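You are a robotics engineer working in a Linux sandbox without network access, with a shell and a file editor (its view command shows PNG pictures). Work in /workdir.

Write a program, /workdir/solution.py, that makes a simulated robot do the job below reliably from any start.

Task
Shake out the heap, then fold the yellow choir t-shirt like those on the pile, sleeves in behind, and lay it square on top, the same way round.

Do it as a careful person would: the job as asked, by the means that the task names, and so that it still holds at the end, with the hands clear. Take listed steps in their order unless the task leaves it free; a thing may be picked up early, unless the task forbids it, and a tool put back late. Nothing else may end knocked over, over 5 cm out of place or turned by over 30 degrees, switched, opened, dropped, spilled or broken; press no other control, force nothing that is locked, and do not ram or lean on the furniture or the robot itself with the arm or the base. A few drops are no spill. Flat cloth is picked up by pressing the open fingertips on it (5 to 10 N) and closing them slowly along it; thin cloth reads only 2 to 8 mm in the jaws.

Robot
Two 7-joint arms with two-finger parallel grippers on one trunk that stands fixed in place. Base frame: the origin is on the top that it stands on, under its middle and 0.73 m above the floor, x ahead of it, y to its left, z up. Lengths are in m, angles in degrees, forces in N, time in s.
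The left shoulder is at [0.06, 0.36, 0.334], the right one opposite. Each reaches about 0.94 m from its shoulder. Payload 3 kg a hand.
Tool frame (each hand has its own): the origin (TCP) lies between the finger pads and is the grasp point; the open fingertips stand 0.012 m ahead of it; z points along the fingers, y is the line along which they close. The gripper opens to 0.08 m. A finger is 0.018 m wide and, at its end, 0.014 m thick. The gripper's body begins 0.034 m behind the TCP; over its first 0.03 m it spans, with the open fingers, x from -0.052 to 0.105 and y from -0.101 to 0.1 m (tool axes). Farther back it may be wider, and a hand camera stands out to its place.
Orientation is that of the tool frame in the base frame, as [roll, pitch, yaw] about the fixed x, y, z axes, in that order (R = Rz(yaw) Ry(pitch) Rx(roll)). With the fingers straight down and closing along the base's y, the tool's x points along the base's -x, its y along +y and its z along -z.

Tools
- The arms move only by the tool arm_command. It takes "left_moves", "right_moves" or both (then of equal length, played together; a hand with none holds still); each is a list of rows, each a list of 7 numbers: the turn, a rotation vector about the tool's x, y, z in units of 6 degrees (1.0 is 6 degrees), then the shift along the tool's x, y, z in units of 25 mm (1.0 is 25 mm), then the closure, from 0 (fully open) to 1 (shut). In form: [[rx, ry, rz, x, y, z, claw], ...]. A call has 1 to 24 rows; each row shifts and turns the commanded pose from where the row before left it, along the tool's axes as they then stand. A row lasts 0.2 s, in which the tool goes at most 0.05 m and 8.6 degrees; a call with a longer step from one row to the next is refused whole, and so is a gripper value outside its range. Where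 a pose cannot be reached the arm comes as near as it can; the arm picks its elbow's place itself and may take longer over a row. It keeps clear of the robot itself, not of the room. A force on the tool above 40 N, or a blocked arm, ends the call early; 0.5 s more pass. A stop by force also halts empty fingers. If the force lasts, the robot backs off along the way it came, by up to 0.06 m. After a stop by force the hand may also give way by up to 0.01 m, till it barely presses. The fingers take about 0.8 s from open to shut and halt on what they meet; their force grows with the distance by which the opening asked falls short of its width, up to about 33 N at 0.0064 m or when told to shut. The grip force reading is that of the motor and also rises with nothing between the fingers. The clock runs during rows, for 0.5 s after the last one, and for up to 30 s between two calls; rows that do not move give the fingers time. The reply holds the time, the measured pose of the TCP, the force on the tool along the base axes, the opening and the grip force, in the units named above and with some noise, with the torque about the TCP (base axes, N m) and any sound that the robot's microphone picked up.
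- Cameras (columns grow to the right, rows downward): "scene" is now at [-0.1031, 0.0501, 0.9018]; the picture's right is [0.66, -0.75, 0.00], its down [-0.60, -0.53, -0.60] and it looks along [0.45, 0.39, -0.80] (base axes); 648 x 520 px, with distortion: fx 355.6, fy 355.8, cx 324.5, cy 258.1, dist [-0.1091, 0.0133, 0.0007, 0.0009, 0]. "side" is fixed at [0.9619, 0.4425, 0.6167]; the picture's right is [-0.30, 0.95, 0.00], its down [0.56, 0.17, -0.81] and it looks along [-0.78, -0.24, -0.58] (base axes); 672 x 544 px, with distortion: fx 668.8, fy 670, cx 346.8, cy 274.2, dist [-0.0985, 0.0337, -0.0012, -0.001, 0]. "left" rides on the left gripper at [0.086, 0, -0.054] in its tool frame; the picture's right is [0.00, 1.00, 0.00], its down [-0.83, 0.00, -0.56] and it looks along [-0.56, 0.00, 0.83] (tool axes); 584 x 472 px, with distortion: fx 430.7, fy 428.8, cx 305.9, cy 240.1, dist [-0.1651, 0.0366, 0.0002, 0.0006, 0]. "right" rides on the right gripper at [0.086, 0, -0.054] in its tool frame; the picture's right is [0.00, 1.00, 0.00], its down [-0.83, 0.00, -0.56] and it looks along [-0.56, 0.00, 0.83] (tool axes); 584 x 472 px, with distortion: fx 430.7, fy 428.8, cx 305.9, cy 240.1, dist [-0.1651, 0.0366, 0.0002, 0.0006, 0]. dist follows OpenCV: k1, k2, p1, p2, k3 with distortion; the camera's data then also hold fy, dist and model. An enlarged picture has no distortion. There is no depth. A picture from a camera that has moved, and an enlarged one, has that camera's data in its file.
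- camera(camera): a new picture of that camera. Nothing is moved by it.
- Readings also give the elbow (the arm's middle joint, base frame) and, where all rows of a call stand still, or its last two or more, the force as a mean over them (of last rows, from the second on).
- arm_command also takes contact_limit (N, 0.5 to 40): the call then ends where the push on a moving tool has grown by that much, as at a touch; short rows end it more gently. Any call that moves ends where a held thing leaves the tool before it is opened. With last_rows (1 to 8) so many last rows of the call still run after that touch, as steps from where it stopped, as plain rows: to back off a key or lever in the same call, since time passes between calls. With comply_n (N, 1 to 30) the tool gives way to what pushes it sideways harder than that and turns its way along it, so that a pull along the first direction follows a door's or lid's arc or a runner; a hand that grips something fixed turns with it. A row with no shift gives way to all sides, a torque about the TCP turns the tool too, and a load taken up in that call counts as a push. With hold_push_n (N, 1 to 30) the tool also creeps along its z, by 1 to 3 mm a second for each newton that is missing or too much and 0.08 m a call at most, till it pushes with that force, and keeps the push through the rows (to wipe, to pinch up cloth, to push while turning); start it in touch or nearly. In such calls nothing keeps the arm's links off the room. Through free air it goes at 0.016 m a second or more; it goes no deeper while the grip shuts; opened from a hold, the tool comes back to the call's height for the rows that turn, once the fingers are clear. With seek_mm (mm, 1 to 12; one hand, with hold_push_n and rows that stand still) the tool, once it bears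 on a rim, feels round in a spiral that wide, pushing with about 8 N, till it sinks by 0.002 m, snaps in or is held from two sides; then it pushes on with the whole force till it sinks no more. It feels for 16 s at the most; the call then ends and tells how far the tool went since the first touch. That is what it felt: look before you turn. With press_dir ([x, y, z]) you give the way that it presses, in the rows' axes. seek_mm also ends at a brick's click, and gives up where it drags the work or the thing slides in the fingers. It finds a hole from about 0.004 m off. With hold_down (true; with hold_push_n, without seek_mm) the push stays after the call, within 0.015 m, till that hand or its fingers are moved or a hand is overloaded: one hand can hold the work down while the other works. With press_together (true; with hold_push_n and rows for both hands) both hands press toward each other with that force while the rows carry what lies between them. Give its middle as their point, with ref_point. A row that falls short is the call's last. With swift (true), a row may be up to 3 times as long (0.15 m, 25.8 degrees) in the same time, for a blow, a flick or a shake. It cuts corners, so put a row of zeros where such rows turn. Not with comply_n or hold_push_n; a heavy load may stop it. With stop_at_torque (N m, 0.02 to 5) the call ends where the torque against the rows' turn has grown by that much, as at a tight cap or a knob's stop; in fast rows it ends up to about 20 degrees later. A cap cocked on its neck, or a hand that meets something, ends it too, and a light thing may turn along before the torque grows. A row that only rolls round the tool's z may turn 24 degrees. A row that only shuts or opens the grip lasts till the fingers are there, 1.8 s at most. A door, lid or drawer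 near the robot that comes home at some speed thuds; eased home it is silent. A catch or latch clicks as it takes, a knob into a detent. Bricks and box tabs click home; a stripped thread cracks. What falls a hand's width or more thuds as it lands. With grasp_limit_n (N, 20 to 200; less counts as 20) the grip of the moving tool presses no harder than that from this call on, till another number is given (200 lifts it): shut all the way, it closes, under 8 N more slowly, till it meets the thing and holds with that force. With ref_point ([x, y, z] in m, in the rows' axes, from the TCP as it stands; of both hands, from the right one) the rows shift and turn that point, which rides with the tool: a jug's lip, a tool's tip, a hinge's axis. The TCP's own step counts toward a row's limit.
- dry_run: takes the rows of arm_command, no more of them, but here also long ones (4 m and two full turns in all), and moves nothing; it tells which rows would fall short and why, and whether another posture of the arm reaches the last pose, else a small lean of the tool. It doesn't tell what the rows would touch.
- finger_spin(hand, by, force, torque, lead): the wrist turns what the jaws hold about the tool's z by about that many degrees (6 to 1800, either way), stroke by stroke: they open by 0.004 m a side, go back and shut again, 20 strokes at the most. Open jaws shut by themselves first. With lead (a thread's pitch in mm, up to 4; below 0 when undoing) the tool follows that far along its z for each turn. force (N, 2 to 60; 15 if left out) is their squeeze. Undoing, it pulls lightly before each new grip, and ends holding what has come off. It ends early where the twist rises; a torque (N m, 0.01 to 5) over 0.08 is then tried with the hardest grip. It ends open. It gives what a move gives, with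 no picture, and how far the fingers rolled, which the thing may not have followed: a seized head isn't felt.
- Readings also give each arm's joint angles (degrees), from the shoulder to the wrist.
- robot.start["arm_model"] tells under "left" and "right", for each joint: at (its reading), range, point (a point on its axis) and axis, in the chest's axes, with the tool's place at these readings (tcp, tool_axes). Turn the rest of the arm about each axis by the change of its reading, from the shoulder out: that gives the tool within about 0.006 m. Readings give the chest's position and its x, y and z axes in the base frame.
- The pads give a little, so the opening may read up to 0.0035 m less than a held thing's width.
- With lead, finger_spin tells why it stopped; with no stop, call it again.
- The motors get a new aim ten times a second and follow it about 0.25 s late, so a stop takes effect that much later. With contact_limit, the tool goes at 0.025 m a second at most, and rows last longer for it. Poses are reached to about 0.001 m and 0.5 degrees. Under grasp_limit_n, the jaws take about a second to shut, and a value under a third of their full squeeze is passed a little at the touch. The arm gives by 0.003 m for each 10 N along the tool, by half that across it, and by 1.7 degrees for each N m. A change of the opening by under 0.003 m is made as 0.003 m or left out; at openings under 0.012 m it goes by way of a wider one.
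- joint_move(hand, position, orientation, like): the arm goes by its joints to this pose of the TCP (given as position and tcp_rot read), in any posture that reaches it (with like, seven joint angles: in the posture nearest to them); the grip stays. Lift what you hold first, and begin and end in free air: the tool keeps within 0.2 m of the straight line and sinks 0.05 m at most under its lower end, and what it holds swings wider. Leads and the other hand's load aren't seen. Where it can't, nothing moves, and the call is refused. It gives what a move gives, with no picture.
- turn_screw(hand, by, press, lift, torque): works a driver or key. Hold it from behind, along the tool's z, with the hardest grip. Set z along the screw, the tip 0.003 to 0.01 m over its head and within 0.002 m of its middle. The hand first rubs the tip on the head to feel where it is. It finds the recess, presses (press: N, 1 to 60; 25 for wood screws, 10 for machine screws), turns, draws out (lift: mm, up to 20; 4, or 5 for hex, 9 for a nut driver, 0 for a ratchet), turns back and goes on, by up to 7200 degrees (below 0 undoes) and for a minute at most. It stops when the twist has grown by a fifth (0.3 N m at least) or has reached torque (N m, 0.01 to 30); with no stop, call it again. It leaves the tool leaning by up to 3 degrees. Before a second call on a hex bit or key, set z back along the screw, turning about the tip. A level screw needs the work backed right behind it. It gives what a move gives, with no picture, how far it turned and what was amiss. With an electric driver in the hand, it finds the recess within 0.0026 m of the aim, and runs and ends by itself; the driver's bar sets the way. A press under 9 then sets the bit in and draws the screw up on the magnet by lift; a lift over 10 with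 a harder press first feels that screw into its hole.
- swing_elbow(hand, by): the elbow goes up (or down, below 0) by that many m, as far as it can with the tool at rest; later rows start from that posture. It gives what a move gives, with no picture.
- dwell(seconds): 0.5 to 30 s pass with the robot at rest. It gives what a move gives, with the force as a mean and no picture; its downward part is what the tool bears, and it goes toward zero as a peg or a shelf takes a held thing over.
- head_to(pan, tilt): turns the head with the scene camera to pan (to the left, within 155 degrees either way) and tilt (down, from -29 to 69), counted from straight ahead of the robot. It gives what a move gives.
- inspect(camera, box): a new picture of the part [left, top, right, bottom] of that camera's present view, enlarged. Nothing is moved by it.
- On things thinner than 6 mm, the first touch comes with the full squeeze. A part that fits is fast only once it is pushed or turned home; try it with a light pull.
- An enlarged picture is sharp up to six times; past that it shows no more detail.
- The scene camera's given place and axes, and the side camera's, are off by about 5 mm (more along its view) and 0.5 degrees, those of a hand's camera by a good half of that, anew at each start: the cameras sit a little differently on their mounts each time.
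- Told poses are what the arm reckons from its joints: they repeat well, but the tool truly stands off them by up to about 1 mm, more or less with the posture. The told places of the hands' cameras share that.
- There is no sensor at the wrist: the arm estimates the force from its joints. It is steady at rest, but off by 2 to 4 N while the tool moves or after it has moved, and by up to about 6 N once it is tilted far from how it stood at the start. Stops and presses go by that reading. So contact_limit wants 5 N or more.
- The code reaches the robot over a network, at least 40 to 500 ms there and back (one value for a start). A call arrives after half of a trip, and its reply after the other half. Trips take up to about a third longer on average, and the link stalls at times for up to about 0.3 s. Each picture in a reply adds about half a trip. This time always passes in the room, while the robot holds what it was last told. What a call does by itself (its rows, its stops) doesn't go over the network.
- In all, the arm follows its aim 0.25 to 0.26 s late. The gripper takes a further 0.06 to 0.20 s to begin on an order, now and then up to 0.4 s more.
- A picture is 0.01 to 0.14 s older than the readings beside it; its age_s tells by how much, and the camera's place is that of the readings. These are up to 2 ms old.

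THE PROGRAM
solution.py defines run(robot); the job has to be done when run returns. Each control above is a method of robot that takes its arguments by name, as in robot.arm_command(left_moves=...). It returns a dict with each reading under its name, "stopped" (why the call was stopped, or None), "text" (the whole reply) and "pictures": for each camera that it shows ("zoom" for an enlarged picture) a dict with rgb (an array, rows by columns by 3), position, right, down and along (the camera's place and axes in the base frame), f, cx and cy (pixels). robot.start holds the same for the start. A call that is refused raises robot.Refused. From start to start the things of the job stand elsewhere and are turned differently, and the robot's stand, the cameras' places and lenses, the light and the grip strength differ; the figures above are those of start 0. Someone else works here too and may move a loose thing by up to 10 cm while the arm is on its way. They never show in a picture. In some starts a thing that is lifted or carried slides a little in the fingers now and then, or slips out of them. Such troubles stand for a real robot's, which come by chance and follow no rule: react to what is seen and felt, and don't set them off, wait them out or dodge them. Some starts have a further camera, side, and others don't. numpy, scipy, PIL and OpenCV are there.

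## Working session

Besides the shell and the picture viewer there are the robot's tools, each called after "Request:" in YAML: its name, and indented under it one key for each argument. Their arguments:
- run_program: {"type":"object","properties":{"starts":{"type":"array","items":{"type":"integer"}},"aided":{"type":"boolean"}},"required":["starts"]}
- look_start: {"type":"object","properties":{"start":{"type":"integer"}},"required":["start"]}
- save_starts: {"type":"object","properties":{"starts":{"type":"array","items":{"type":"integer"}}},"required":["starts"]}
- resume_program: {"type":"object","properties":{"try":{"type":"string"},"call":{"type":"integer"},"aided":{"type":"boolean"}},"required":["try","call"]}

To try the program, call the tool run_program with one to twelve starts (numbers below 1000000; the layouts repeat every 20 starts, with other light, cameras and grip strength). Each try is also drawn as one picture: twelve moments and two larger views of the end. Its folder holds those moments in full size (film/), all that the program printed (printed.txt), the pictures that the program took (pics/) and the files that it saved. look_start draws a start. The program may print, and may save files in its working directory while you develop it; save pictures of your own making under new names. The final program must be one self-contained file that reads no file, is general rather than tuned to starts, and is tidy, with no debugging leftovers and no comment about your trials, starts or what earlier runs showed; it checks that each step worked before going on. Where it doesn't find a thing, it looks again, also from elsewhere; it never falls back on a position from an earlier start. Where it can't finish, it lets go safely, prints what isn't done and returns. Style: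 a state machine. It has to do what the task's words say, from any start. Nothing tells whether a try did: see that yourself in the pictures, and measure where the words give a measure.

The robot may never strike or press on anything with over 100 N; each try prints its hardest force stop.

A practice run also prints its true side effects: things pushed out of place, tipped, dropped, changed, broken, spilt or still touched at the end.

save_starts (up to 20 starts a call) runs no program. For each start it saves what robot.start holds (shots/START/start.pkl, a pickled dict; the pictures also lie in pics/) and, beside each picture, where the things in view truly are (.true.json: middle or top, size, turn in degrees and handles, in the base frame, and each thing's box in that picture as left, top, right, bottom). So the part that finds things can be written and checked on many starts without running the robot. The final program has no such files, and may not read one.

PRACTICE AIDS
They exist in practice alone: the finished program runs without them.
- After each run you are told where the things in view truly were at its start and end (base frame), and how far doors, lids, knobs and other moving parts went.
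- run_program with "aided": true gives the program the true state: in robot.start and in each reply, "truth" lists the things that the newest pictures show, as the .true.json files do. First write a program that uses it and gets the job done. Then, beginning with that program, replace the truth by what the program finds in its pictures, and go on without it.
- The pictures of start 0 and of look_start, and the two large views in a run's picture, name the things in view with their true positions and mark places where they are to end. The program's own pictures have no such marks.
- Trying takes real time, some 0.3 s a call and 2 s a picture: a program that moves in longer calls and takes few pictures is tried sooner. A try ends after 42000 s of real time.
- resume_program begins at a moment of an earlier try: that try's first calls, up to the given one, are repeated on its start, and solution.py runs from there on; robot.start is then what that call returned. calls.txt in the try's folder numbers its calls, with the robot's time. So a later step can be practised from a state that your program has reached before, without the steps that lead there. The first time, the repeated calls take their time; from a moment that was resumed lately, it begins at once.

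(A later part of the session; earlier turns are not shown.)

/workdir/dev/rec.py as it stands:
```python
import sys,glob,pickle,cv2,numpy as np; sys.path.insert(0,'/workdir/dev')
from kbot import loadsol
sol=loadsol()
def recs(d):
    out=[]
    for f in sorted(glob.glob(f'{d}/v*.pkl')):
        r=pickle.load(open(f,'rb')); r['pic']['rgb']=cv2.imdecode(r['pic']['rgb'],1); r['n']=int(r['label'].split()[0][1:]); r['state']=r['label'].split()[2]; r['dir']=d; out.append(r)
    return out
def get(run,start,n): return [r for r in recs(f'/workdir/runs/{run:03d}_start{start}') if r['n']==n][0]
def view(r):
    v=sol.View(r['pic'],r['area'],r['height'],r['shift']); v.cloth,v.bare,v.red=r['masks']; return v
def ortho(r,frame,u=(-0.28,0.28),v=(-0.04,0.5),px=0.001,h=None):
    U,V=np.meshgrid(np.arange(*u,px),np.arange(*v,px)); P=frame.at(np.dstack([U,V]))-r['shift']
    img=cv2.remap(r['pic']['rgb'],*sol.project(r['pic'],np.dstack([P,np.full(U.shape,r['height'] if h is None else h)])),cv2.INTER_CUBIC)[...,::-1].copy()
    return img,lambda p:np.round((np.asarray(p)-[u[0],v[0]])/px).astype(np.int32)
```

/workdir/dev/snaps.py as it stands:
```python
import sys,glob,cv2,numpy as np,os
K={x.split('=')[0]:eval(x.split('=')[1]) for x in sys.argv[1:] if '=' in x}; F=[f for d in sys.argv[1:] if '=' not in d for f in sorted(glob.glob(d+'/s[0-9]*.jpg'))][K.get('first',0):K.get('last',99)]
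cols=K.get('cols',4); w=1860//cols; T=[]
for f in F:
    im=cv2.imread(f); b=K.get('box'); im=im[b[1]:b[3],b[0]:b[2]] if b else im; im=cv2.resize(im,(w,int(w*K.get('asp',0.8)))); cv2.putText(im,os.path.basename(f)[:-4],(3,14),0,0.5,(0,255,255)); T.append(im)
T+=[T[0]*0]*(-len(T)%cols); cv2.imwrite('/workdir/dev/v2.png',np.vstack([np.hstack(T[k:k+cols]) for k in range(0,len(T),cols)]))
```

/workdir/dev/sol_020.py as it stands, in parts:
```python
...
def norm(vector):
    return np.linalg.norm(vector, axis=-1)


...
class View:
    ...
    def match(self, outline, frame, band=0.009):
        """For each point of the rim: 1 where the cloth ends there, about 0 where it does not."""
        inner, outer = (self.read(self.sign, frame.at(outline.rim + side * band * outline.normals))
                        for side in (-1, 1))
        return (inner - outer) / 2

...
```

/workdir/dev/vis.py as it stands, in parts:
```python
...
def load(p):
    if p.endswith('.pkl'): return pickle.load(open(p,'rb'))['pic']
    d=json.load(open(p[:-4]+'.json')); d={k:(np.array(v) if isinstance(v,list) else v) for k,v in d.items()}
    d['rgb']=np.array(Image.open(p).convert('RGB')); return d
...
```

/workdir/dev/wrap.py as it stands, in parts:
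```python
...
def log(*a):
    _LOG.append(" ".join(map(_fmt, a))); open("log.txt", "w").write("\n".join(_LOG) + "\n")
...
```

```bash
cd /workdir; cat > dev/hq.py <<'E'
import pickle,re,sys,glob,numpy as np
from scipy.spatial.transform import Rotation as Ro
for d in [x for a in sys.argv[1:] for x in sorted(glob.glob(f'/workdir/runs/{a}_start*'))]:
    try: C=pickle.load(open(d+'/calls.pkl','rb'))
    except Exception: continue
    S=[(m[1],int(m[2])) for l in open(d+'/log.txt') if (m:=re.match(r'== (\w+) after #(\d+)',l))]
    st=lambda n:[s for s,k in S if k<n][-1]
    for n,name,k,r in C:
        if name=='arm_command' and 'hold_push_n' in k and 'right_moves' in k:
            p=np.array(r['right_position']); out=p[:2]-(0.06,-0.36); up=Ro.from_euler('xyz',r['right_tcp_rot'],degrees=True).apply([0,0,-1])
            tilt=np.degrees(np.arccos(up[2]))
            if np.linalg.norm(out)<0.27 or r['stopped']:
                print(d[-11:],n,st(n)[:8].ljust(8),'r%.3f h%4.0f z%.3f'%(np.linalg.norm(out),np.degrees(np.arctan2(out[1],out[0])),p[2]),'tilt %2.0f dir %4.0f'%(tilt,np.degrees(np.arctan2(up[1],up[0]))),np.round(r['right_joint angles']).astype(int).tolist(),'g%.1f'%(r['right_finger_gap']*1000),r['right_contact_force'],(r['stopped'] or '')[:70])
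E
python dev/hq.py 016 017 018 019 020; diff dev/sol_019.py dev/sol_020.py | grep -n -i "slant" 
```

```text
/017_start0 7 halve    r0.204 h  41 z0.018 tilt 29 dir   15 [36, 12, 2, 169, 23, 28, 0] g3.0 [-0.7, 4.2, 2.0] 
018_start13 185 halve    r0.204 h  32 z0.017 tilt 29 dir    9 [27, 12, 2, 168, 19, 29, 0] g3.5 [1.2, 0.9, 13.1] 
018_start18 117 take_hem r0.257 h -23 z0.018 tilt 13 dir  -24 [-25, 12, 2, 170, 0, 12, 2] g2.0 [1.0, -0.3, 2.7] 
/018_start4 156 halve    r0.231 h  39 z0.017 tilt 22 dir    9 [36, 12, 2, 168, 29, 22, 1] g4.4 [0.2, -0.2, 11.7] 
019_start22 148 halve    r0.218 h  45 z0.017 tilt 22 dir    4 [51, 12, -4, 170, 46, 22, -4] g4.8 [1.3, -2.5, 6.1] 
019_start25 211 halve    r0.184 h  32 z0.018 tilt 33 dir    8 [27, 12, 1, 169, 21, 32, 0] g2.1 [-1.1, 1.7, 6.5] 
019_start33 139 halve    r0.191 h  39 z0.018 tilt 30 dir    6 [31, 12, 4, 170, 29, 28, -1] g4.2 [1.6, 0.2, 3.2] 
019_start33 151 halve    r0.190 h  40 z0.017 tilt 30 dir    6 [32, 12, 4, 170, 30, 28, -1] g5.4 [0.5, -0.2, 4.5] 
019_start38 64 halve    r0.220 h  41 z0.018 tilt 25 dir   12 [42, 12, -1, 169, 29, 25, -1] g2.3 [-1.3, 0.8, 3.6] 
019_start39 64 halve    r0.210 h  45 z0.018 tilt 27 dir   15 [46, 12, -2, 169, 30, 26, -2] g3.0 [1.6, 0.0, 1.2] 
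019_start39 163 halve    r0.214 h  46 z0.017 tilt 23 dir    4 [50, 11, -3, 170, 47, 22, -3] g2.6 [-0.1, 0.0, 8.0] 
019_start39 232 halve    r0.206 h  36 z0.017 tilt 30 dir   19 [30, 12, 4, 168, 14, 29, 1] g3.4 [3.1, -2.4, 9.9] stopped in row 9 (right hand): the force on the tool passed its limit 
019_start39 235 halve    r0.211 h  36 z0.018 tilt 28 dir   18 [30, 12, 4, 168, 14, 28, 1] g4.0 [1.0, -1.0, 6.4] 
020_start20 64 halve    r0.214 h  42 z0.017 tilt 21 dir   14 [6, 12, 28, 173, 5, 16, 15] g3.1 [0.8, -1.1, 10.0] 
020_start29 65 halve    r0.211 h  43 z0.017 tilt 22 dir   15 [7, 12, 28, 173, 7, 17, 14] g17.4 [0.5, -0.3, 6.4] stopped in row 5 (right hand): the force on the tool passed its limit 
020_start29 68 halve    r0.217 h  42 z0.017 tilt 21 dir   15 [7, 12, 28, 172, 5, 16, 16] g3.9 [-0.1, 0.0, 7.3] 
020_start30 82 halve    r0.214 h  39 z0.017 tilt 21 dir   12 [-2, 13, 32, 173, -1, 16, 20] g5.2 [-0.1, 2.7, 6.8] 
020_start30 203 halve    r0.235 h  38 z0.017 tilt 18 dir   16 [33, 12, 6, 170, 21, 15, 1] g4.5 [-0.7, -0.4, 6.4] 
020_start32 114 halve    r0.210 h  40 z0.017 tilt 23 dir   20 [36, 11, 3, 171, 20, 21, 0] g2.7 [0.4, -0.2, 7.5] 
020_start36 225 take_hem r0.284 h -16 z0.015 tilt  6 dir  -23 [-19, 15, 3, 169, 0, 2, 2] g2.5 [-1.0, 0.7, 4.6] stopped in row 7 (right hand): the force on the tool passed its limit 
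020_start36 271 halve    r0.211 h  45 z0.017 tilt 20 dir   11 [-46, -45, 113, 166, 84, 58, -29] g3.9 [0.2, -0.6, 7.9] 
55:>     def flat_frame(self, slanted=False):
56:>         """Where the shirt is laid out; slanted, it leaves both arms room to take it by its middle."""
58:>         if slanted:
180:>         arms, flat = self.arms, self.flat_frame(slanted=self.print_up and self.lays > 0)
294:<         for hand, side, yaw, slant in ((LEFT, 1, -180, 18), (RIGHT, -1, 0, 5)):
296:>         for hand, side, yaw, slant in ((LEFT, 1, -180, 18), (RIGHT, -1, 0, 0)):
```

```bash
cd /workdir; sed -n '/== halve after #265/,$p' runs/020_start36/log.txt | cut -c1-330 | head -30; python - <<'E'
import pickle
S=pickle.load(open('/workdir/shots/0/start.pkl','rb'))
for j in S['arm_model']['right']['joints'] if 'joints' in S['arm_model']['right'] else S['arm_model']['right']: print(j)
E
```

```text
== halve after #265 t=474.9 holding=[]
    pinch left [0.489, -0.154] yaw -169.0
    pinch right [0.209, -0.209] yaw 11.0
  #266 t=477.7 r=8405 a | l6 [0.488, -0.153, 0.108] F[-0.9, 1.5, -0.9] g35.6 e0.26,0.17 q3=5 | r6 [0.207, -0.209, 0.112] F[-1.8, 0.5, 0.1] g34.7 e0.00,-0.32 q3=42
  #267 t=479.7 r=8409 j | r0 [0.208, -0.209, 0.112] F[-1.0, 0.6, 0.0] g34.7 e0.06,-0.36 q3=1
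    offset [-0.002, 0.0] agree 0.993
    offset [0.0, 0.0] agree 0.998
  #270 t=484.4 r=8434 a | l4 [0.49, -0.155, 0.019] F[-0.8, 0.7, -0.1] g32.5 e0.28,0.15 q3=5 | r4 [0.209, -0.209, 0.019] F[-0.7, 0.7, 1.5] g33.9 e-0.06,-0.13 q3=112
  #271 t=486.9 r=8469 a | l9 [0.488, -0.156, 0.017] F[-0.9, 1.3, 7.0] g2.5 e0.28,0.15 q3=6 | r9 [0.208, -0.21, 0.017] F[0.2, -0.6, 7.9] g3.9 e-0.06,-0.13 q3=113
  #272 t=489.8 r=8510 a | l24 [0.481, -0.14, 0.172] F[-1.6, -0.1, -0.8] g2.5 e0.23,0.19 q3=5 | r24 [0.223, -0.219, 0.172] F[-0.5, 0.6, -0.7] g3.9 e-0.15,-0.22 q3=68 the right upper arm leant on something, up to 59 N stopped in row 6 (right hand): the arm was blocked (upper arm on something outside); the commanded pose is now the
   TROUBLE Overload('stopped in row 6 (right hand): the arm was blocked (upper arm on something outside); the commanded pose is now the measured one')
== recover after #272 t=489.8 holding=['left', 'right']
  #273 t=490.8 r=8523 a | l2 [0.481, -0.141, 0.173] F[-1.8, -0.1, -1.8] g35.6 e0.23,0.19 q3=5
  #274 t=493.2 r=8547 j | l0 [0.44, 0.27, 0.28] F[0.5, -0.9, -0.4] g35.6 e0.02,0.40 q3=-11
== hang after #274 t=493.2 holding=['right']
  #275 t=495.4 r=8573 a | r7 [0.26, -0.193, 0.227] F[-1.3, 0.8, -0.4] g3.9 e-0.15,-0.23 q3=58 the right upper arm leant on something, up to 89 N stopped in row 3 (right hand): the arm was blocked (upper arm on something outside); the commanded pose is now the measured one
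   TROUBLE Overload('stopped in row 3 (right hand): the arm was blocked (upper arm on something outside); the commanded pose is now the measured one')
== recover after #275 t=495.4 holding=['right']
  #276 t=496.5 r=8583 a | l2 [0.44, 0.27, 0.28] F[0.8, 0.5, -1.5] g35.6 e0.02,0.40 q3=-11
== hang after #276 t=496.5 holding=['right']
  #277 t=498.5 r=8615 a | r7 [0.41, -0.051, 0.601] F[-1.9, 1.2, -2.3] g3.6 e0.03,-0.28 q3=47
  #278 t=500.8 r=8646 a | r8 [0.409, -0.05, 0.6] F[-0.6, 0.7, -0.7] g3.6 e0.03,-0.29 q3=46
    length 0.392
  #280 t=505.2 r=8709 a | r17 [0.411, -0.482, 0.12] F[-0.4, 1.4, -0.7] g3.6 e0.12,-0.37 q3=19
== take_second_corner after #280 t=505.2 holding=['right']
    look True area 0.053 edge 0.536 shift [-0.005, 0.002]
    pinch left [0.456, -0.102] yaw -23.508
  #282 t=507.3 r=8746 a | l5 [0.456, -0.102, 0.111] F[0.4, -0.8, 0.3] g35.6 e0.22,0.20 q3=6
    offset [0.002, -0.006] agree 1.0
  #284 t=509.4 r=8785 a | l4 [0.458, -0.109, 0.018] F[-1.4, 0.0, 2.8] g32.5 e0.25,0.17 q3=5
at
range
point
axis
slides
tcp
tool_axes
```

```bash
cd /workdir; sed -n '/== halve after #153/,/== choose/p' runs/019_start39/log.txt | cut -c1-360 | head -20; echo; sed -n '/== halve/,/== take_fold/p' runs/020_start20/log.txt | cut -c1-300
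```

```text
== halve after #58 t=103.3 holding=[]
    pinch left [0.512, -0.145] yaw -166.0
    pinch right [0.22, -0.218] yaw 14.0
  #59 t=106.6 r=1894 a | l6 [0.51, -0.145, 0.11] F[0.6, -1.1, -1.6] g35.2 e0.26,0.17 q3=5 | r6 [0.219, -0.217, 0.108] F[1.5, -1.2, 0.0] g35.2 e0.02,-0.32 q3=38
  #60 t=108.5 r=1900 j | r0 [0.219, -0.217, 0.108] F[0.9, -0.5, 0.7] g35.2 e0.06,-0.36 q3=2
    offset [-0.004, -0.004] agree 0.975
    offset [-0.004, 0.004] agree 0.998
  #63 t=111.6 r=1973 a | l4 [0.511, -0.146, 0.019] F[1.7, -0.5, -0.5] g34.3 e0.28,0.16 q3=5 | r4 [0.22, -0.217, 0.02] F[0.7, -1.3, -0.1] g33.2 e0.19,-0.31 q3=29
  #64 t=114.0 r=2057 a | l9 [0.51, -0.147, 0.016] F[4.4, 1.0, 7.0] g2.6 e0.28,0.16 q3=6 | r9 [0.22, -0.218, 0.016] F[0.8, -1.1, 10.0] g3.1 e0.19,-0.31 q3=28
  #65 t=119.7 r=2221 a | l24 [0.46, 0.045, 0.055] F[1.2, 0.5, 0.1] g2.4 e0.22,0.23 q3=0 | r24 [0.462, -0.256, 0.058] F[0.8, 0.2, 1.3] g2.2 e0.21,-0.31 q3=-3
  #66 t=120.6 r=2247 a | l1 [0.492, 0.044, 0.029] F[0.7, -0.8, -0.8] g2.4 e0.25,0.22 q3=0 | r1 [0.492, -0.255, 0.028] F[-0.1, -0.8, -0.6] g2.2 e0.25,-0.30 q3=-2
  #67 t=121.7 r=2272 a | l2 [0.492, 0.044, 0.029] F[1.4, -0.5, -0.8] g35.4 e0.25,0.22 q3=0 | r2 [0.492, -0.254, 0.028] F[-0.7, -0.7, -1.0] g35.2 e0.25,-0.30 q3=-2
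== take_fold after #67 t=121.7 holding=[]
```

```bash
cd /workdir; cat dev/pileview.py; python dev/pileview.py 018 019 020 021; ls runs | tail -22
```

```text
import sys; sys.path.insert(0,'/workdir/dev')
from rec import *
from vis import top,tile,save
from kbot import pile_of
ims=[];labs=[]
for d in [x for a in sys.argv[1:] for x in sorted(glob.glob(f'/workdir/runs/{a}_start*' if '_' not in a else '/workdir/runs/'+a.replace('_','_start')))]:
    n=int(d.split('start')[-1]); f=sol.Frame(*pile_of(n%20))
    for r in recs(d):
        if r['state']=='check':
            im,px=ortho(r,f,(-0.16,0.16),(-0.17,0.17),0.0007); im=np.ascontiguousarray(im[...,::-1])
            for m,c in ((0,(0,255,255)),(0.025,(255,0,0))): cv2.polylines(im,[px((sol.PILE_HALF+m)*[(1,1),(1,-1),(-1,-1),(-1,1)])],True,c,1)
            ims.append(im[:,::-1]); labs.append(f"{n} {r['label']}")
    for s in sorted(glob.glob(d+'/s*_check_*.jpg')):
        im=cv2.imread(s)[...,::-1]; ims.append(cv2.resize(im[60:400,300:620],None,fx=1.42,fy=1.42)); labs.append(f'{n} side')
save(tile(ims,4,labs))
015_start0
016_start0
017_start0
018_start13
018_start18
018_start19
018_start2
018_start4
018_start7
019_start22
019_start25
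019_start27
019_start33
019_start38
019_start39
020_start20
020_start24
020_start29
020_start30
020_start32
020_start36
021_start30
```

View /workdir/dev/v.png

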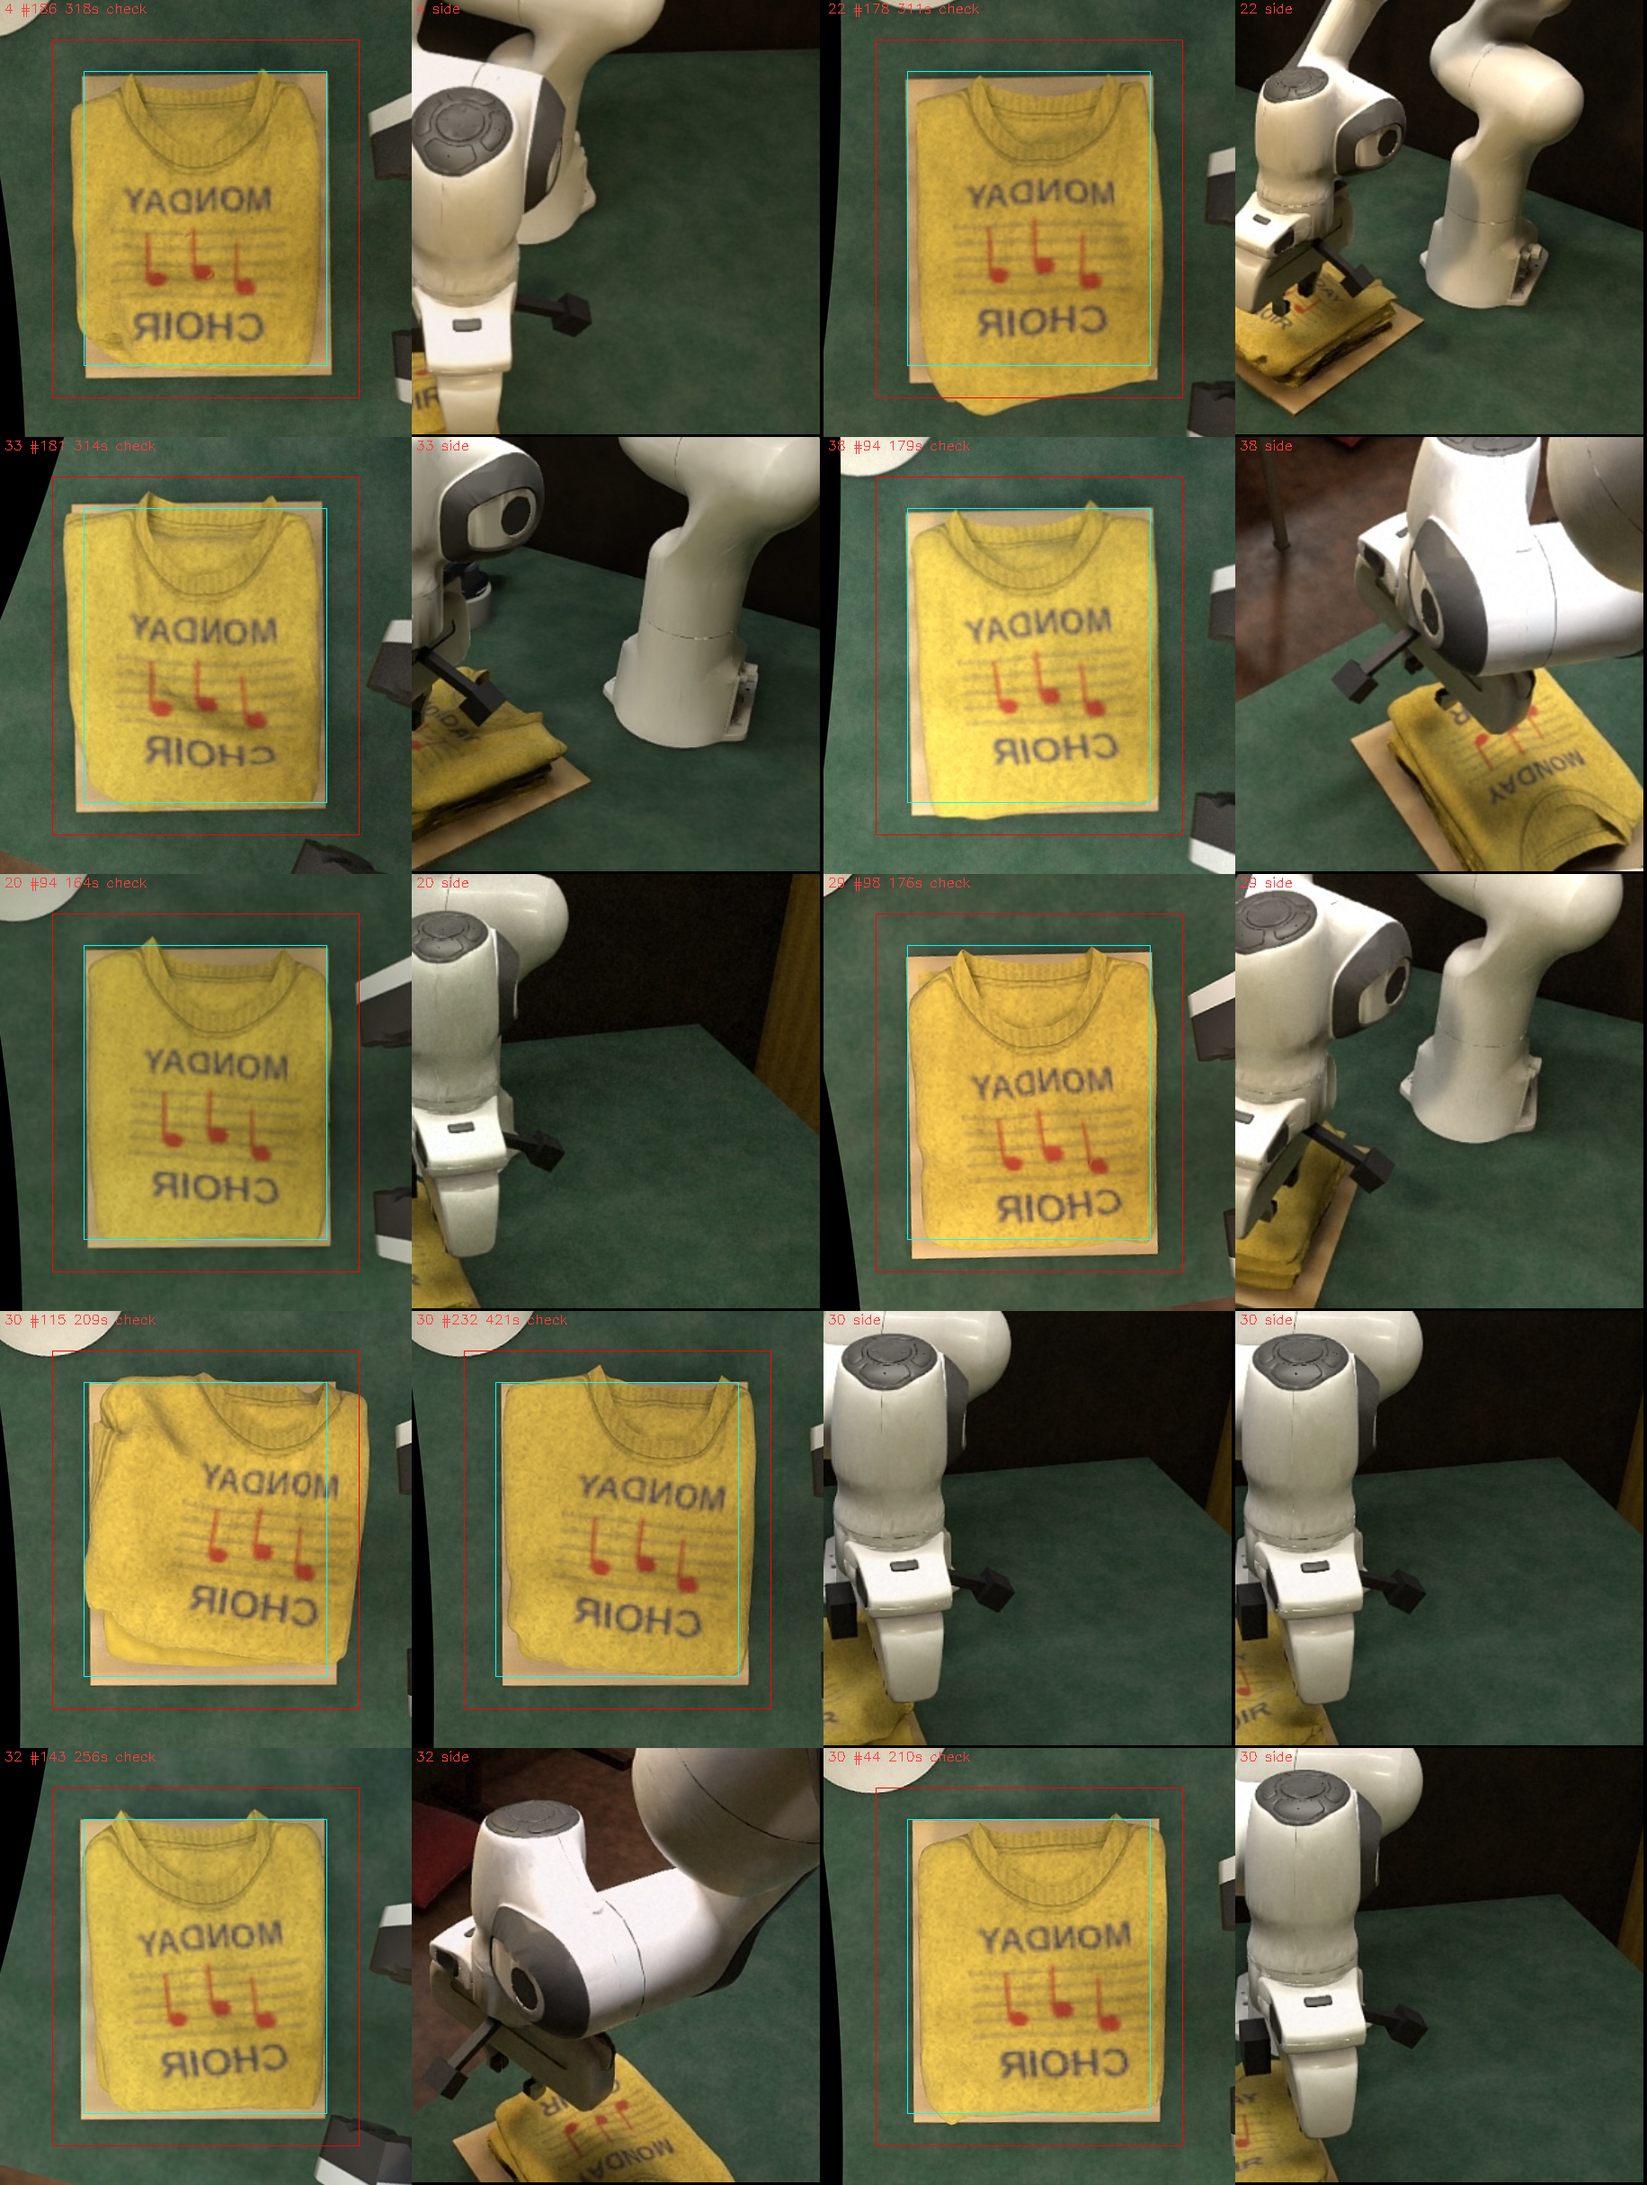

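```bash
cd /workdir; ls runs/021_start30/ | head -60; grep -n "==\|#" runs/021_start30/log.txt | cut -c1-220 | head -40; python dev/snaps.py runs/021_start30 cols=5
```

```text
calls.pkl
calls.txt
film
film.png
log.txt
pics
printed.txt
s000_10_take_fold_left.jpg
s001_11_take_fold_right.jpg
s002_13_stack_left.jpg
s003_14_stack_right.jpg
s004_16_stack_left.jpg
s005_17_stack_right.jpg
s006_19_stack_left.jpg
s007_20_stack_right.jpg
s008_23_zoom.jpg
s009_25_stack_left.jpg
s010_26_stack_right.jpg
s011_27_zoom.jpg
s012_29_stack_left.jpg
s013_30_stack_right.jpg
s014_31_zoom.jpg
s015_33_stack_left.jpg
s016_34_stack_right.jpg
s017_35_zoom.jpg
s018_36_pat_side.jpg
s019_42_check_side.jpg
solution.py
v000.pkl
v001.pkl
v002.pkl
v003.pkl
v004.pkl
1:== take_fold after #0 t=163.1 holding=[]
3:  #2 t=165.4 r=2135 j | l0 [0.338, 0.176, 0.3] F[0.4, -0.3, -0.4] g35.1 e-0.02,0.35 q3=24
7:  #4 t=168.4 r=2142 a | l6 [0.501, -0.17, 0.11] F[0.4, 0.8, 0.4] g56.1 e0.31,0.19 q3=30 | r6 [0.325, -0.174, 0.108] F[-0.2, 0.3, 1.4] g50.3 e0.10,-0.33 q3=-0
8:  #5 t=169.6 r=2144 j | l0 [0.502, -0.17, 0.11] F[-0.5, 0.6, -2.6] g56.1 e0.30,0.18 q3=20
11:  #8 t=171.9 r=2161 a | l4 [0.5, -0.17, 0.021] F[0.2, 0.7, 0.4] g56.0 e0.31,0.17 q3=19 | r4 [0.325, -0.173, 0.021] F[0.6, 0.7, 2.2] g50.3 e0.20,-0.26 q3=-0
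12:  #9 t=175.0 r=2206 a | l12 [0.497, -0.17, 0.018] F[-0.2, 0.8, 7.6] g6.2 e0.31,0.17 q3=19 | r12 [0.325, -0.173, 0.017] F[-1.1, -0.5, 6.8] g7.1 e0.20,-0.26 q3=0
13:== stack after #11 t=175.0 holding=['left', 'right']
14:  #12 t=177.9 r=2248 a | l8 [0.497, -0.17, 0.376] F[0.9, 1.5, -1.7] g6.2 e0.27,0.19 q3=25 | r8 [0.324, -0.173, 0.377] F[1.1, 0.2, -1.0] g7.0 e-0.06,-0.45 q3=-1
15:  #15 t=180.7 r=2283 a | l6 [0.406, 0.09, 0.377] F[0.8, -0.4, -1.9] g6.2 e0.09,0.33 q3=18 | r6 [0.231, 0.079, 0.377] F[0.0, 0.0, -1.1] g7.0 e-0.01,-0.37 q3=28
16:  #18 t=185.0 r=2335 a | l15 [0.389, 0.319, 0.25] F[0.0, 0.4, -1.3] g6.2 e0.07,0.36 q3=2 | r15 [0.215, 0.305, 0.249] F[0.3, 1.2, -0.5] g6.9 e0.17,-0.20 q3=38
17:  #24 t=190.5 r=2405 a | l10 [0.4, 0.153, 0.076] F[-0.6, 0.8, 0.7] g6.2 e0.22,0.30 q3=13 | r10 [0.226, 0.142, 0.077] F[0.8, 0.5, 0.5] g6.9 e0.16,-0.19 q3=16
18:  #28 t=192.5 r=2433 a | l2 [0.4, 0.154, 0.076] F[-0.7, 0.1, -0.4] g35.1 e0.22,0.30 q3=13 | r2 [0.226, 0.142, 0.076] F[-0.2, 0.0, 0.2] g34.9 e0.16,-0.19 q3=16
19:  #32 t=195.3 r=2463 a | l2 [0.402, 0.14, 0.148] F[1.9, 0.0, -1.8] g35.1 e0.17,0.31 q3=15 | r2 [0.228, 0.129, 0.148] F[-0.7, 1.0, -0.1] g34.9 e0.13,-0.24 q3=24
20:== pat after #35 t=195.3 holding=[]
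21:  #37 t=199.3 r=2472 j | l0 [0.44, 0.27, 0.28] F[0.5, -1.3, -3.0] g35.1 e0.02,0.40 q3=-12
22:  #38 t=201.9 r=2476 j | r0 [0.42, -0.55, 0.25] F[-0.9, -0.3, -0.2] g34.9 e0.03,-0.39 q3=-24
23:  #39 t=203.2 r=2479 a | l3 [0.38, 0.29, 0.118] F[0.5, -1.0, 0.2] g14.1 e0.09,0.37 q3=-14
24:  #40 t=206.3 r=2524 a | l2 [0.383, 0.288, 0.07] F[1.2, -0.3, 6.7] g14.1 e0.16,0.33 q3=-13 stopped in row 2 (left hand): the force on the tool changed by as much as was asked; the commanded pose now lies on the row's 
25:  #41 t=207.4 r=2544 a | l2 [0.379, 0.29, 0.146] F[0.8, -1.5, -1.7] g35.1 e0.06,0.38 q3=-15
26:== check after #41 t=207.4 holding=[]
27:  #43 t=209.7 r=2553 j | l0 [0.338, 0.171, 0.3] F[1.4, -1.3, -0.5] g35.1 e-0.02,0.35 q3=25
28:  #45 t=212.1 r=2559 j | l0 [0.44, 0.27, 0.28] F[0.0, -3.0, 0.0] g35.1 e0.02,0.40 q3=-12
```

View /workdir/dev/v2.png

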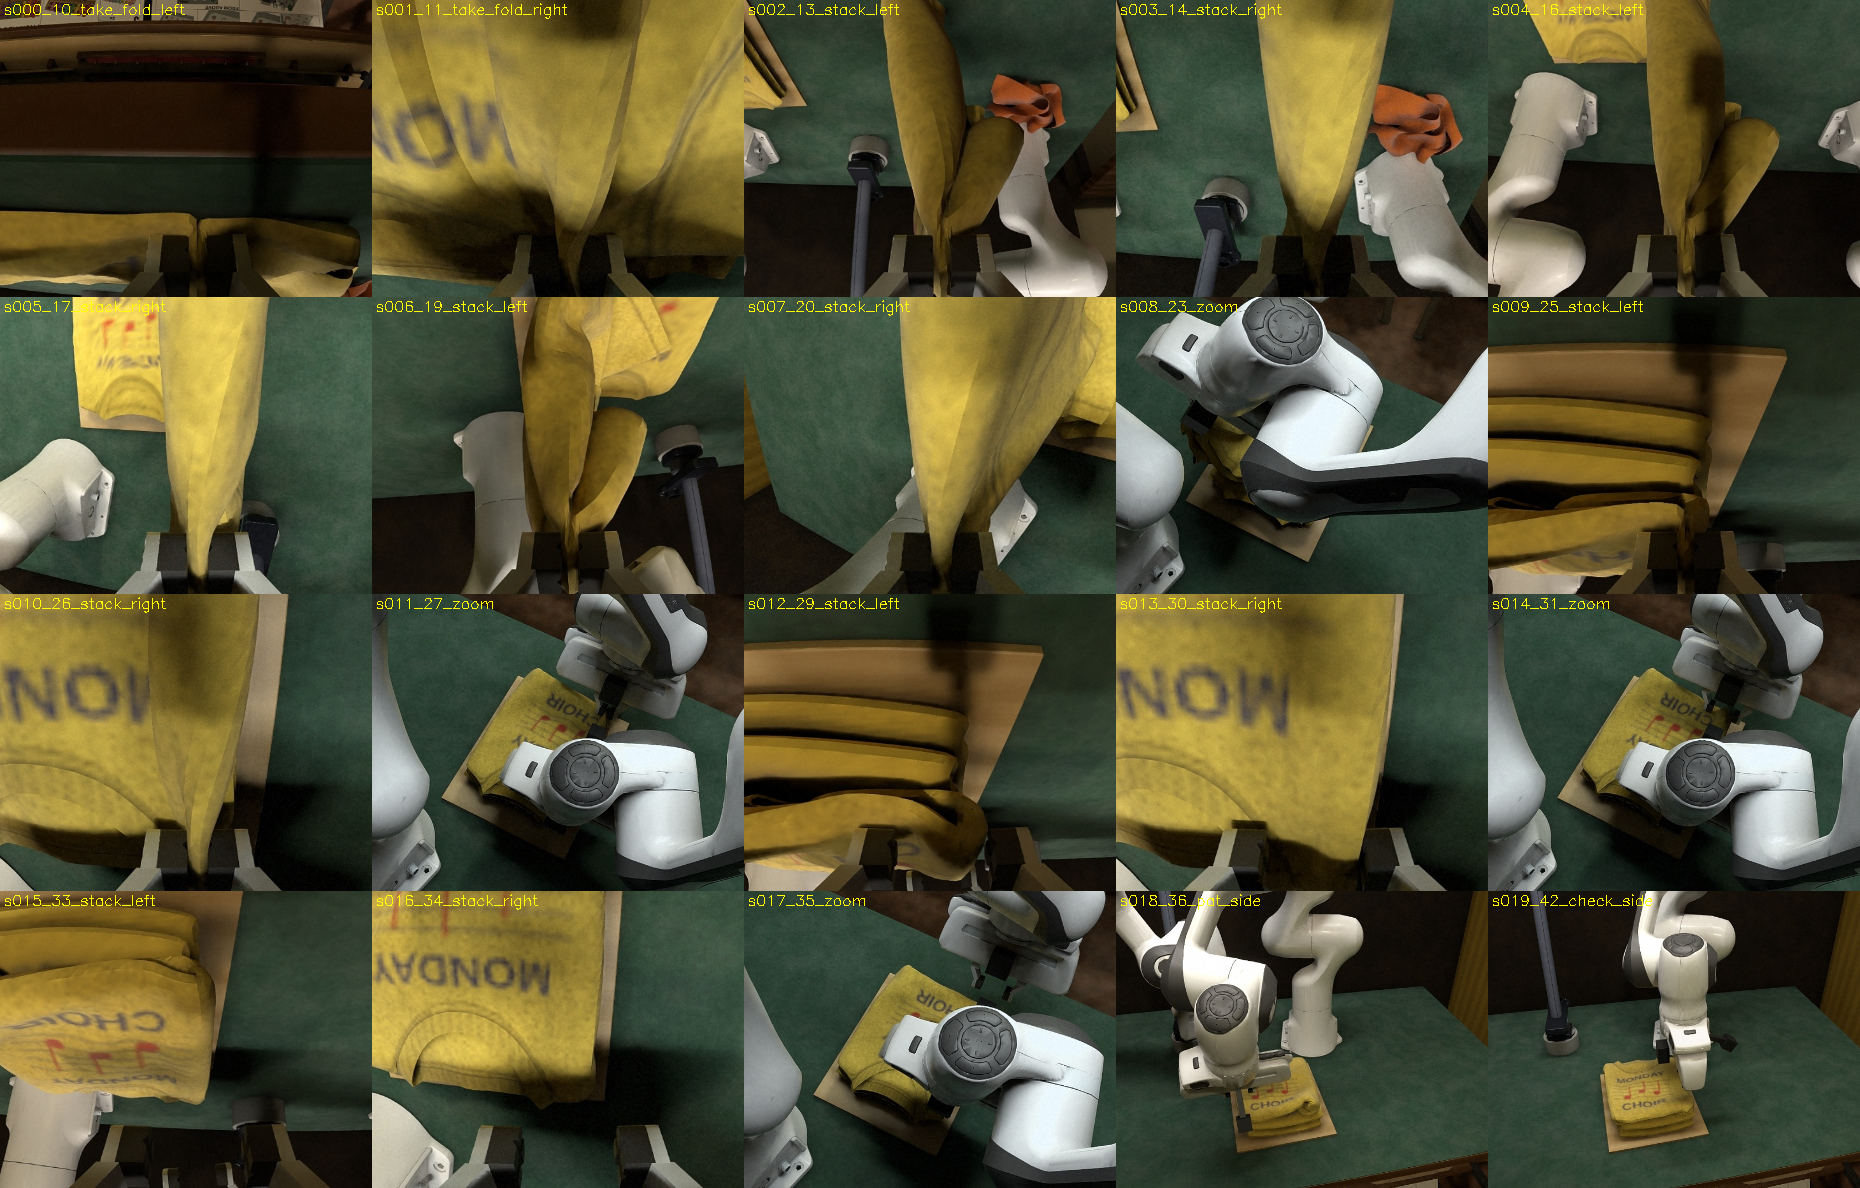

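```bash
cd /workdir; for d in runs/019* runs/020*; do grep -A4 "== lay_by_side" $d/log.txt | grep -A1 "changed by\|a | r[0-9]" | cut -c1-210 | sed "s|^|${d: -2} |"; done | head -50; cat dev/alphas.py | head -30
```

```text
22   #44 t=72.0 r=1552 a | r1 [0.436, -0.385, 0.459] F[0.4, 0.8, 0.0] g2.1 e-0.04,-0.34 q3=3
22   #45 t=73.5 r=1578 a | l4 [0.391, -0.014, 0.436] F[-2.1, -0.1, -1.9] g3.0 e0.07,0.34 q3=8 | r4 [0.436, -0.384, 0.459] F[1.5, 0.0, -0.1] g2.1 e-0.04,-0.34 q3=3
25   #86 t=166.4 r=3318 a | r2 [0.481, -0.427, 0.46] F[-2.1, 6.2, -0.5] g4.6 e0.00,-0.39 q3=-16
25   #87 t=167.9 r=3346 a | l4 [0.397, -0.059, 0.438] F[0.1, -1.7, -1.6] g1.8 e0.09,0.31 q3=7 | r4 [0.481, -0.427, 0.459] F[-1.5, 4.3, -0.4] g4.6 e0.00,-0.39 q3=-16
25 --
25   #120 t=231.8 r=4323 a | r1 [0.482, -0.427, 0.459] F[-0.9, 3.9, -1.1] g3.9 e0.00,-0.40 q3=-18
25   #121 t=233.5 r=4349 a | l4 [0.397, -0.059, 0.437] F[2.1, -0.3, 0.2] g2.1 e0.09,0.31 q3=10 | r4 [0.482, -0.427, 0.459] F[-0.9, 1.7, 0.6] g3.9 e0.00,-0.40 q3=-18
25 --
25   #154 t=295.9 r=5207 a | r1 [0.445, -0.434, 0.46] F[-1.7, 3.2, 0.1] g2.3 e-0.03,-0.40 q3=-16
25   #155 t=297.5 r=5230 a | l4 [0.394, -0.061, 0.437] F[2.5, 0.7, -2.5] g2.8 e0.09,0.31 q3=8 | r4 [0.444, -0.433, 0.46] F[-1.0, 0.1, 0.3] g2.3 e-0.03,-0.40 q3=-16
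27   #44 t=86.5 r=1832 a | r1 [0.484, -0.402, 0.46] F[-0.7, 2.4, 0.1] g2.7 e0.01,-0.34 q3=6
27   #45 t=88.0 r=1857 a | l4 [0.396, -0.035, 0.437] F[0.2, 0.3, 0.1] g1.9 e0.08,0.33 q3=8 | r4 [0.483, -0.401, 0.459] F[-1.1, 0.3, 0.7] g2.7 e0.01,-0.34 q3=6
27 --
27   #78 t=148.9 r=3228 a | r1 [0.444, -0.408, 0.459] F[0.3, 3.8, 0.1] g3.0 e-0.04,-0.40 q3=-15
27   #79 t=150.5 r=3264 a | l4 [0.396, -0.035, 0.437] F[-0.2, -1.4, -0.5] g3.4 e0.08,0.32 q3=12 | r4 [0.444, -0.408, 0.459] F[0.4, 1.0, -1.3] g3.0 e-0.04,-0.40 q3=-15
27 --
27   #134 t=258.5 r=4941 a | r1 [0.442, -0.408, 0.459] F[0.9, 3.3, 0.3] g3.8 e-0.04,-0.39 q3=-12
27   #135 t=260.2 r=4962 a | l4 [0.393, -0.036, 0.438] F[-1.4, -1.2, -0.7] g2.7 e0.08,0.33 q3=11 | r4 [0.442, -0.408, 0.459] F[-0.2, 1.1, 0.4] g3.8 e-0.04,-0.39 q3=-13
27 --
27   #168 t=326.9 r=5843 a | r1 [0.442, -0.409, 0.459] F[-0.8, 2.7, 0.2] g2.7 e-0.04,-0.36 q3=-2
27   #169 t=328.5 r=5867 a | l4 [0.394, -0.034, 0.437] F[1.2, -1.5, -1.8] g3.8 e0.08,0.33 q3=9 | r4 [0.442, -0.408, 0.46] F[0.1, 1.2, 0.1] g2.7 e-0.04,-0.36 q3=-3
33   #112 t=194.7 r=4190 a | r1 [0.441, -0.418, 0.458] F[1.7, 0.4, -0.9] g2.6 e-0.04,-0.37 q3=-8
33   #113 t=196.1 r=4207 a | l4 [0.395, -0.043, 0.438] F[0.2, 0.7, -0.7] g2.2 e0.08,0.32 q3=12 | r4 [0.441, -0.418, 0.459] F[0.9, 0.8, -1.2] g2.6 e-0.04,-0.37 q3=-7
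30   #69 t=123.4 r=3257 a | r1 [0.478, -0.378, 0.46] F[-2.5, 3.8, -0.2] g2.7 e-0.00,-0.41 q3=-17
30   #70 t=124.9 r=3293 a | l4 [0.394, -0.013, 0.438] F[1.7, -3.5, -2.0] g2.9 e0.07,0.34 q3=1 | r4 [0.479, -0.379, 0.459] F[-1.2, 3.1, 0.3] g2.7 e0.00,-0.40 q3=-17
36   #177 t=327.5 r=6685 a | r2 [0.469, -0.381, 0.459] F[-2.3, 2.2, -2.2] g3.4 e-0.01,-0.39 q3=-12 stopped in row 2 (right hand): the force on the tool changed by as much as was asked; the commanded pose now lies 
36   #178 t=328.9 r=6709 a | l4 [0.387, -0.027, 0.438] F[0.5, -3.8, -1.0] g3.6 e0.07,0.34 q3=5 | r4 [0.469, -0.381, 0.459] F[-1.9, 3.2, -0.5] g3.4 e-0.01,-0.40 q3=-12
import sys,re; sys.path.insert(0,'/workdir/dev')
from rec import *
from vis import top,tile,save
ims=[];labs=[]; res=0.0019
px=lambda p:(int((0.10-p[1])/res),int((0.60-p[0])/res))
for d in [x for a in sys.argv[1:] for x in sorted(glob.glob(f'/workdir/runs/{a}_start*'))]:
    C=[c for c in pickle.load(open(d+'/calls.pkl','rb')) if 'time_s' in c[3]]; L=open(d+'/log.txt').read(); R=[r for r in recs(d) if r['area'][0][0]==0.06]
    for m in re.finditer(r"== lay_by_shoulders after #(\d+)",L):
        n=int(m[1]); rd=[c for c in C if c[0]==n][0][3]; P=[np.array(rd[h+'_position'][:2]) for h in sol.HANDS]
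        a=[r for r in R if r['n']<n][-1]; b=[r for r in R if r['n']>n]
        if not b: continue
        b=b[0]; n2=int(re.search(r"== \w+ after #(\d+)",L[m.end():])[1]); r2=[c for c in C if c[0]<n2][-1][3]; Q=[np.array(r2[h+'_position'][:2]) for h in sol.HANDS]
        F=[r2[h+'_contact_force'] for h in sol.HANDS]
        print(d[-11:],n,'span %.3f -> %.3f'%(np.linalg.norm(P[0]-P[1]),np.linalg.norm(Q[0]-Q[1])),'gaps',[round(x[h+'_finger_gap']*1000,1) for x in(rd,r2) for h in sol.HANDS],'end',np.round(Q,3).tolist(),'dur',[round(c2[3]['time_s']-c1[3]['time_s'],1) for c1,c2 in zip(C,C[1:]) if n<c2[0]<=n2 and c2[1]=='arm_command'])
        for r,M in((a,P),(b,Q)):
            im=top(r['pic'],0.08,0.60,-0.50,0.10,res=res,z=0.003,grid=False)
            for p,c in zip(M,((255,0,0),(0,0,255))): cv2.circle(im,px(p-r['shift']),4,c,2)
            ims.append(im); labs.append(d[-11:]+f" #{r['n']}")
save(tile(ims,6,labs))
```

```bash
cd /workdir; python dev/chk_assess.py assess 019 020
```

```text
(no output)
```

View /workdir/dev/v.png

```text
read_image /workdir/dev/v.png failed: ret.returncode=1, ret.stderr=b'convert: the picture is 1865x4500 pixels; each side may be at most 4096\n'
```

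```bash
cd /workdir; python - <<'E'
import cv2
im=cv2.imread('dev/v.png'); cv2.imwrite('dev/va.png',im[:2100]); cv2.imwrite('dev/vb.png',im[2100:])
E
```

```text
(no output)
```

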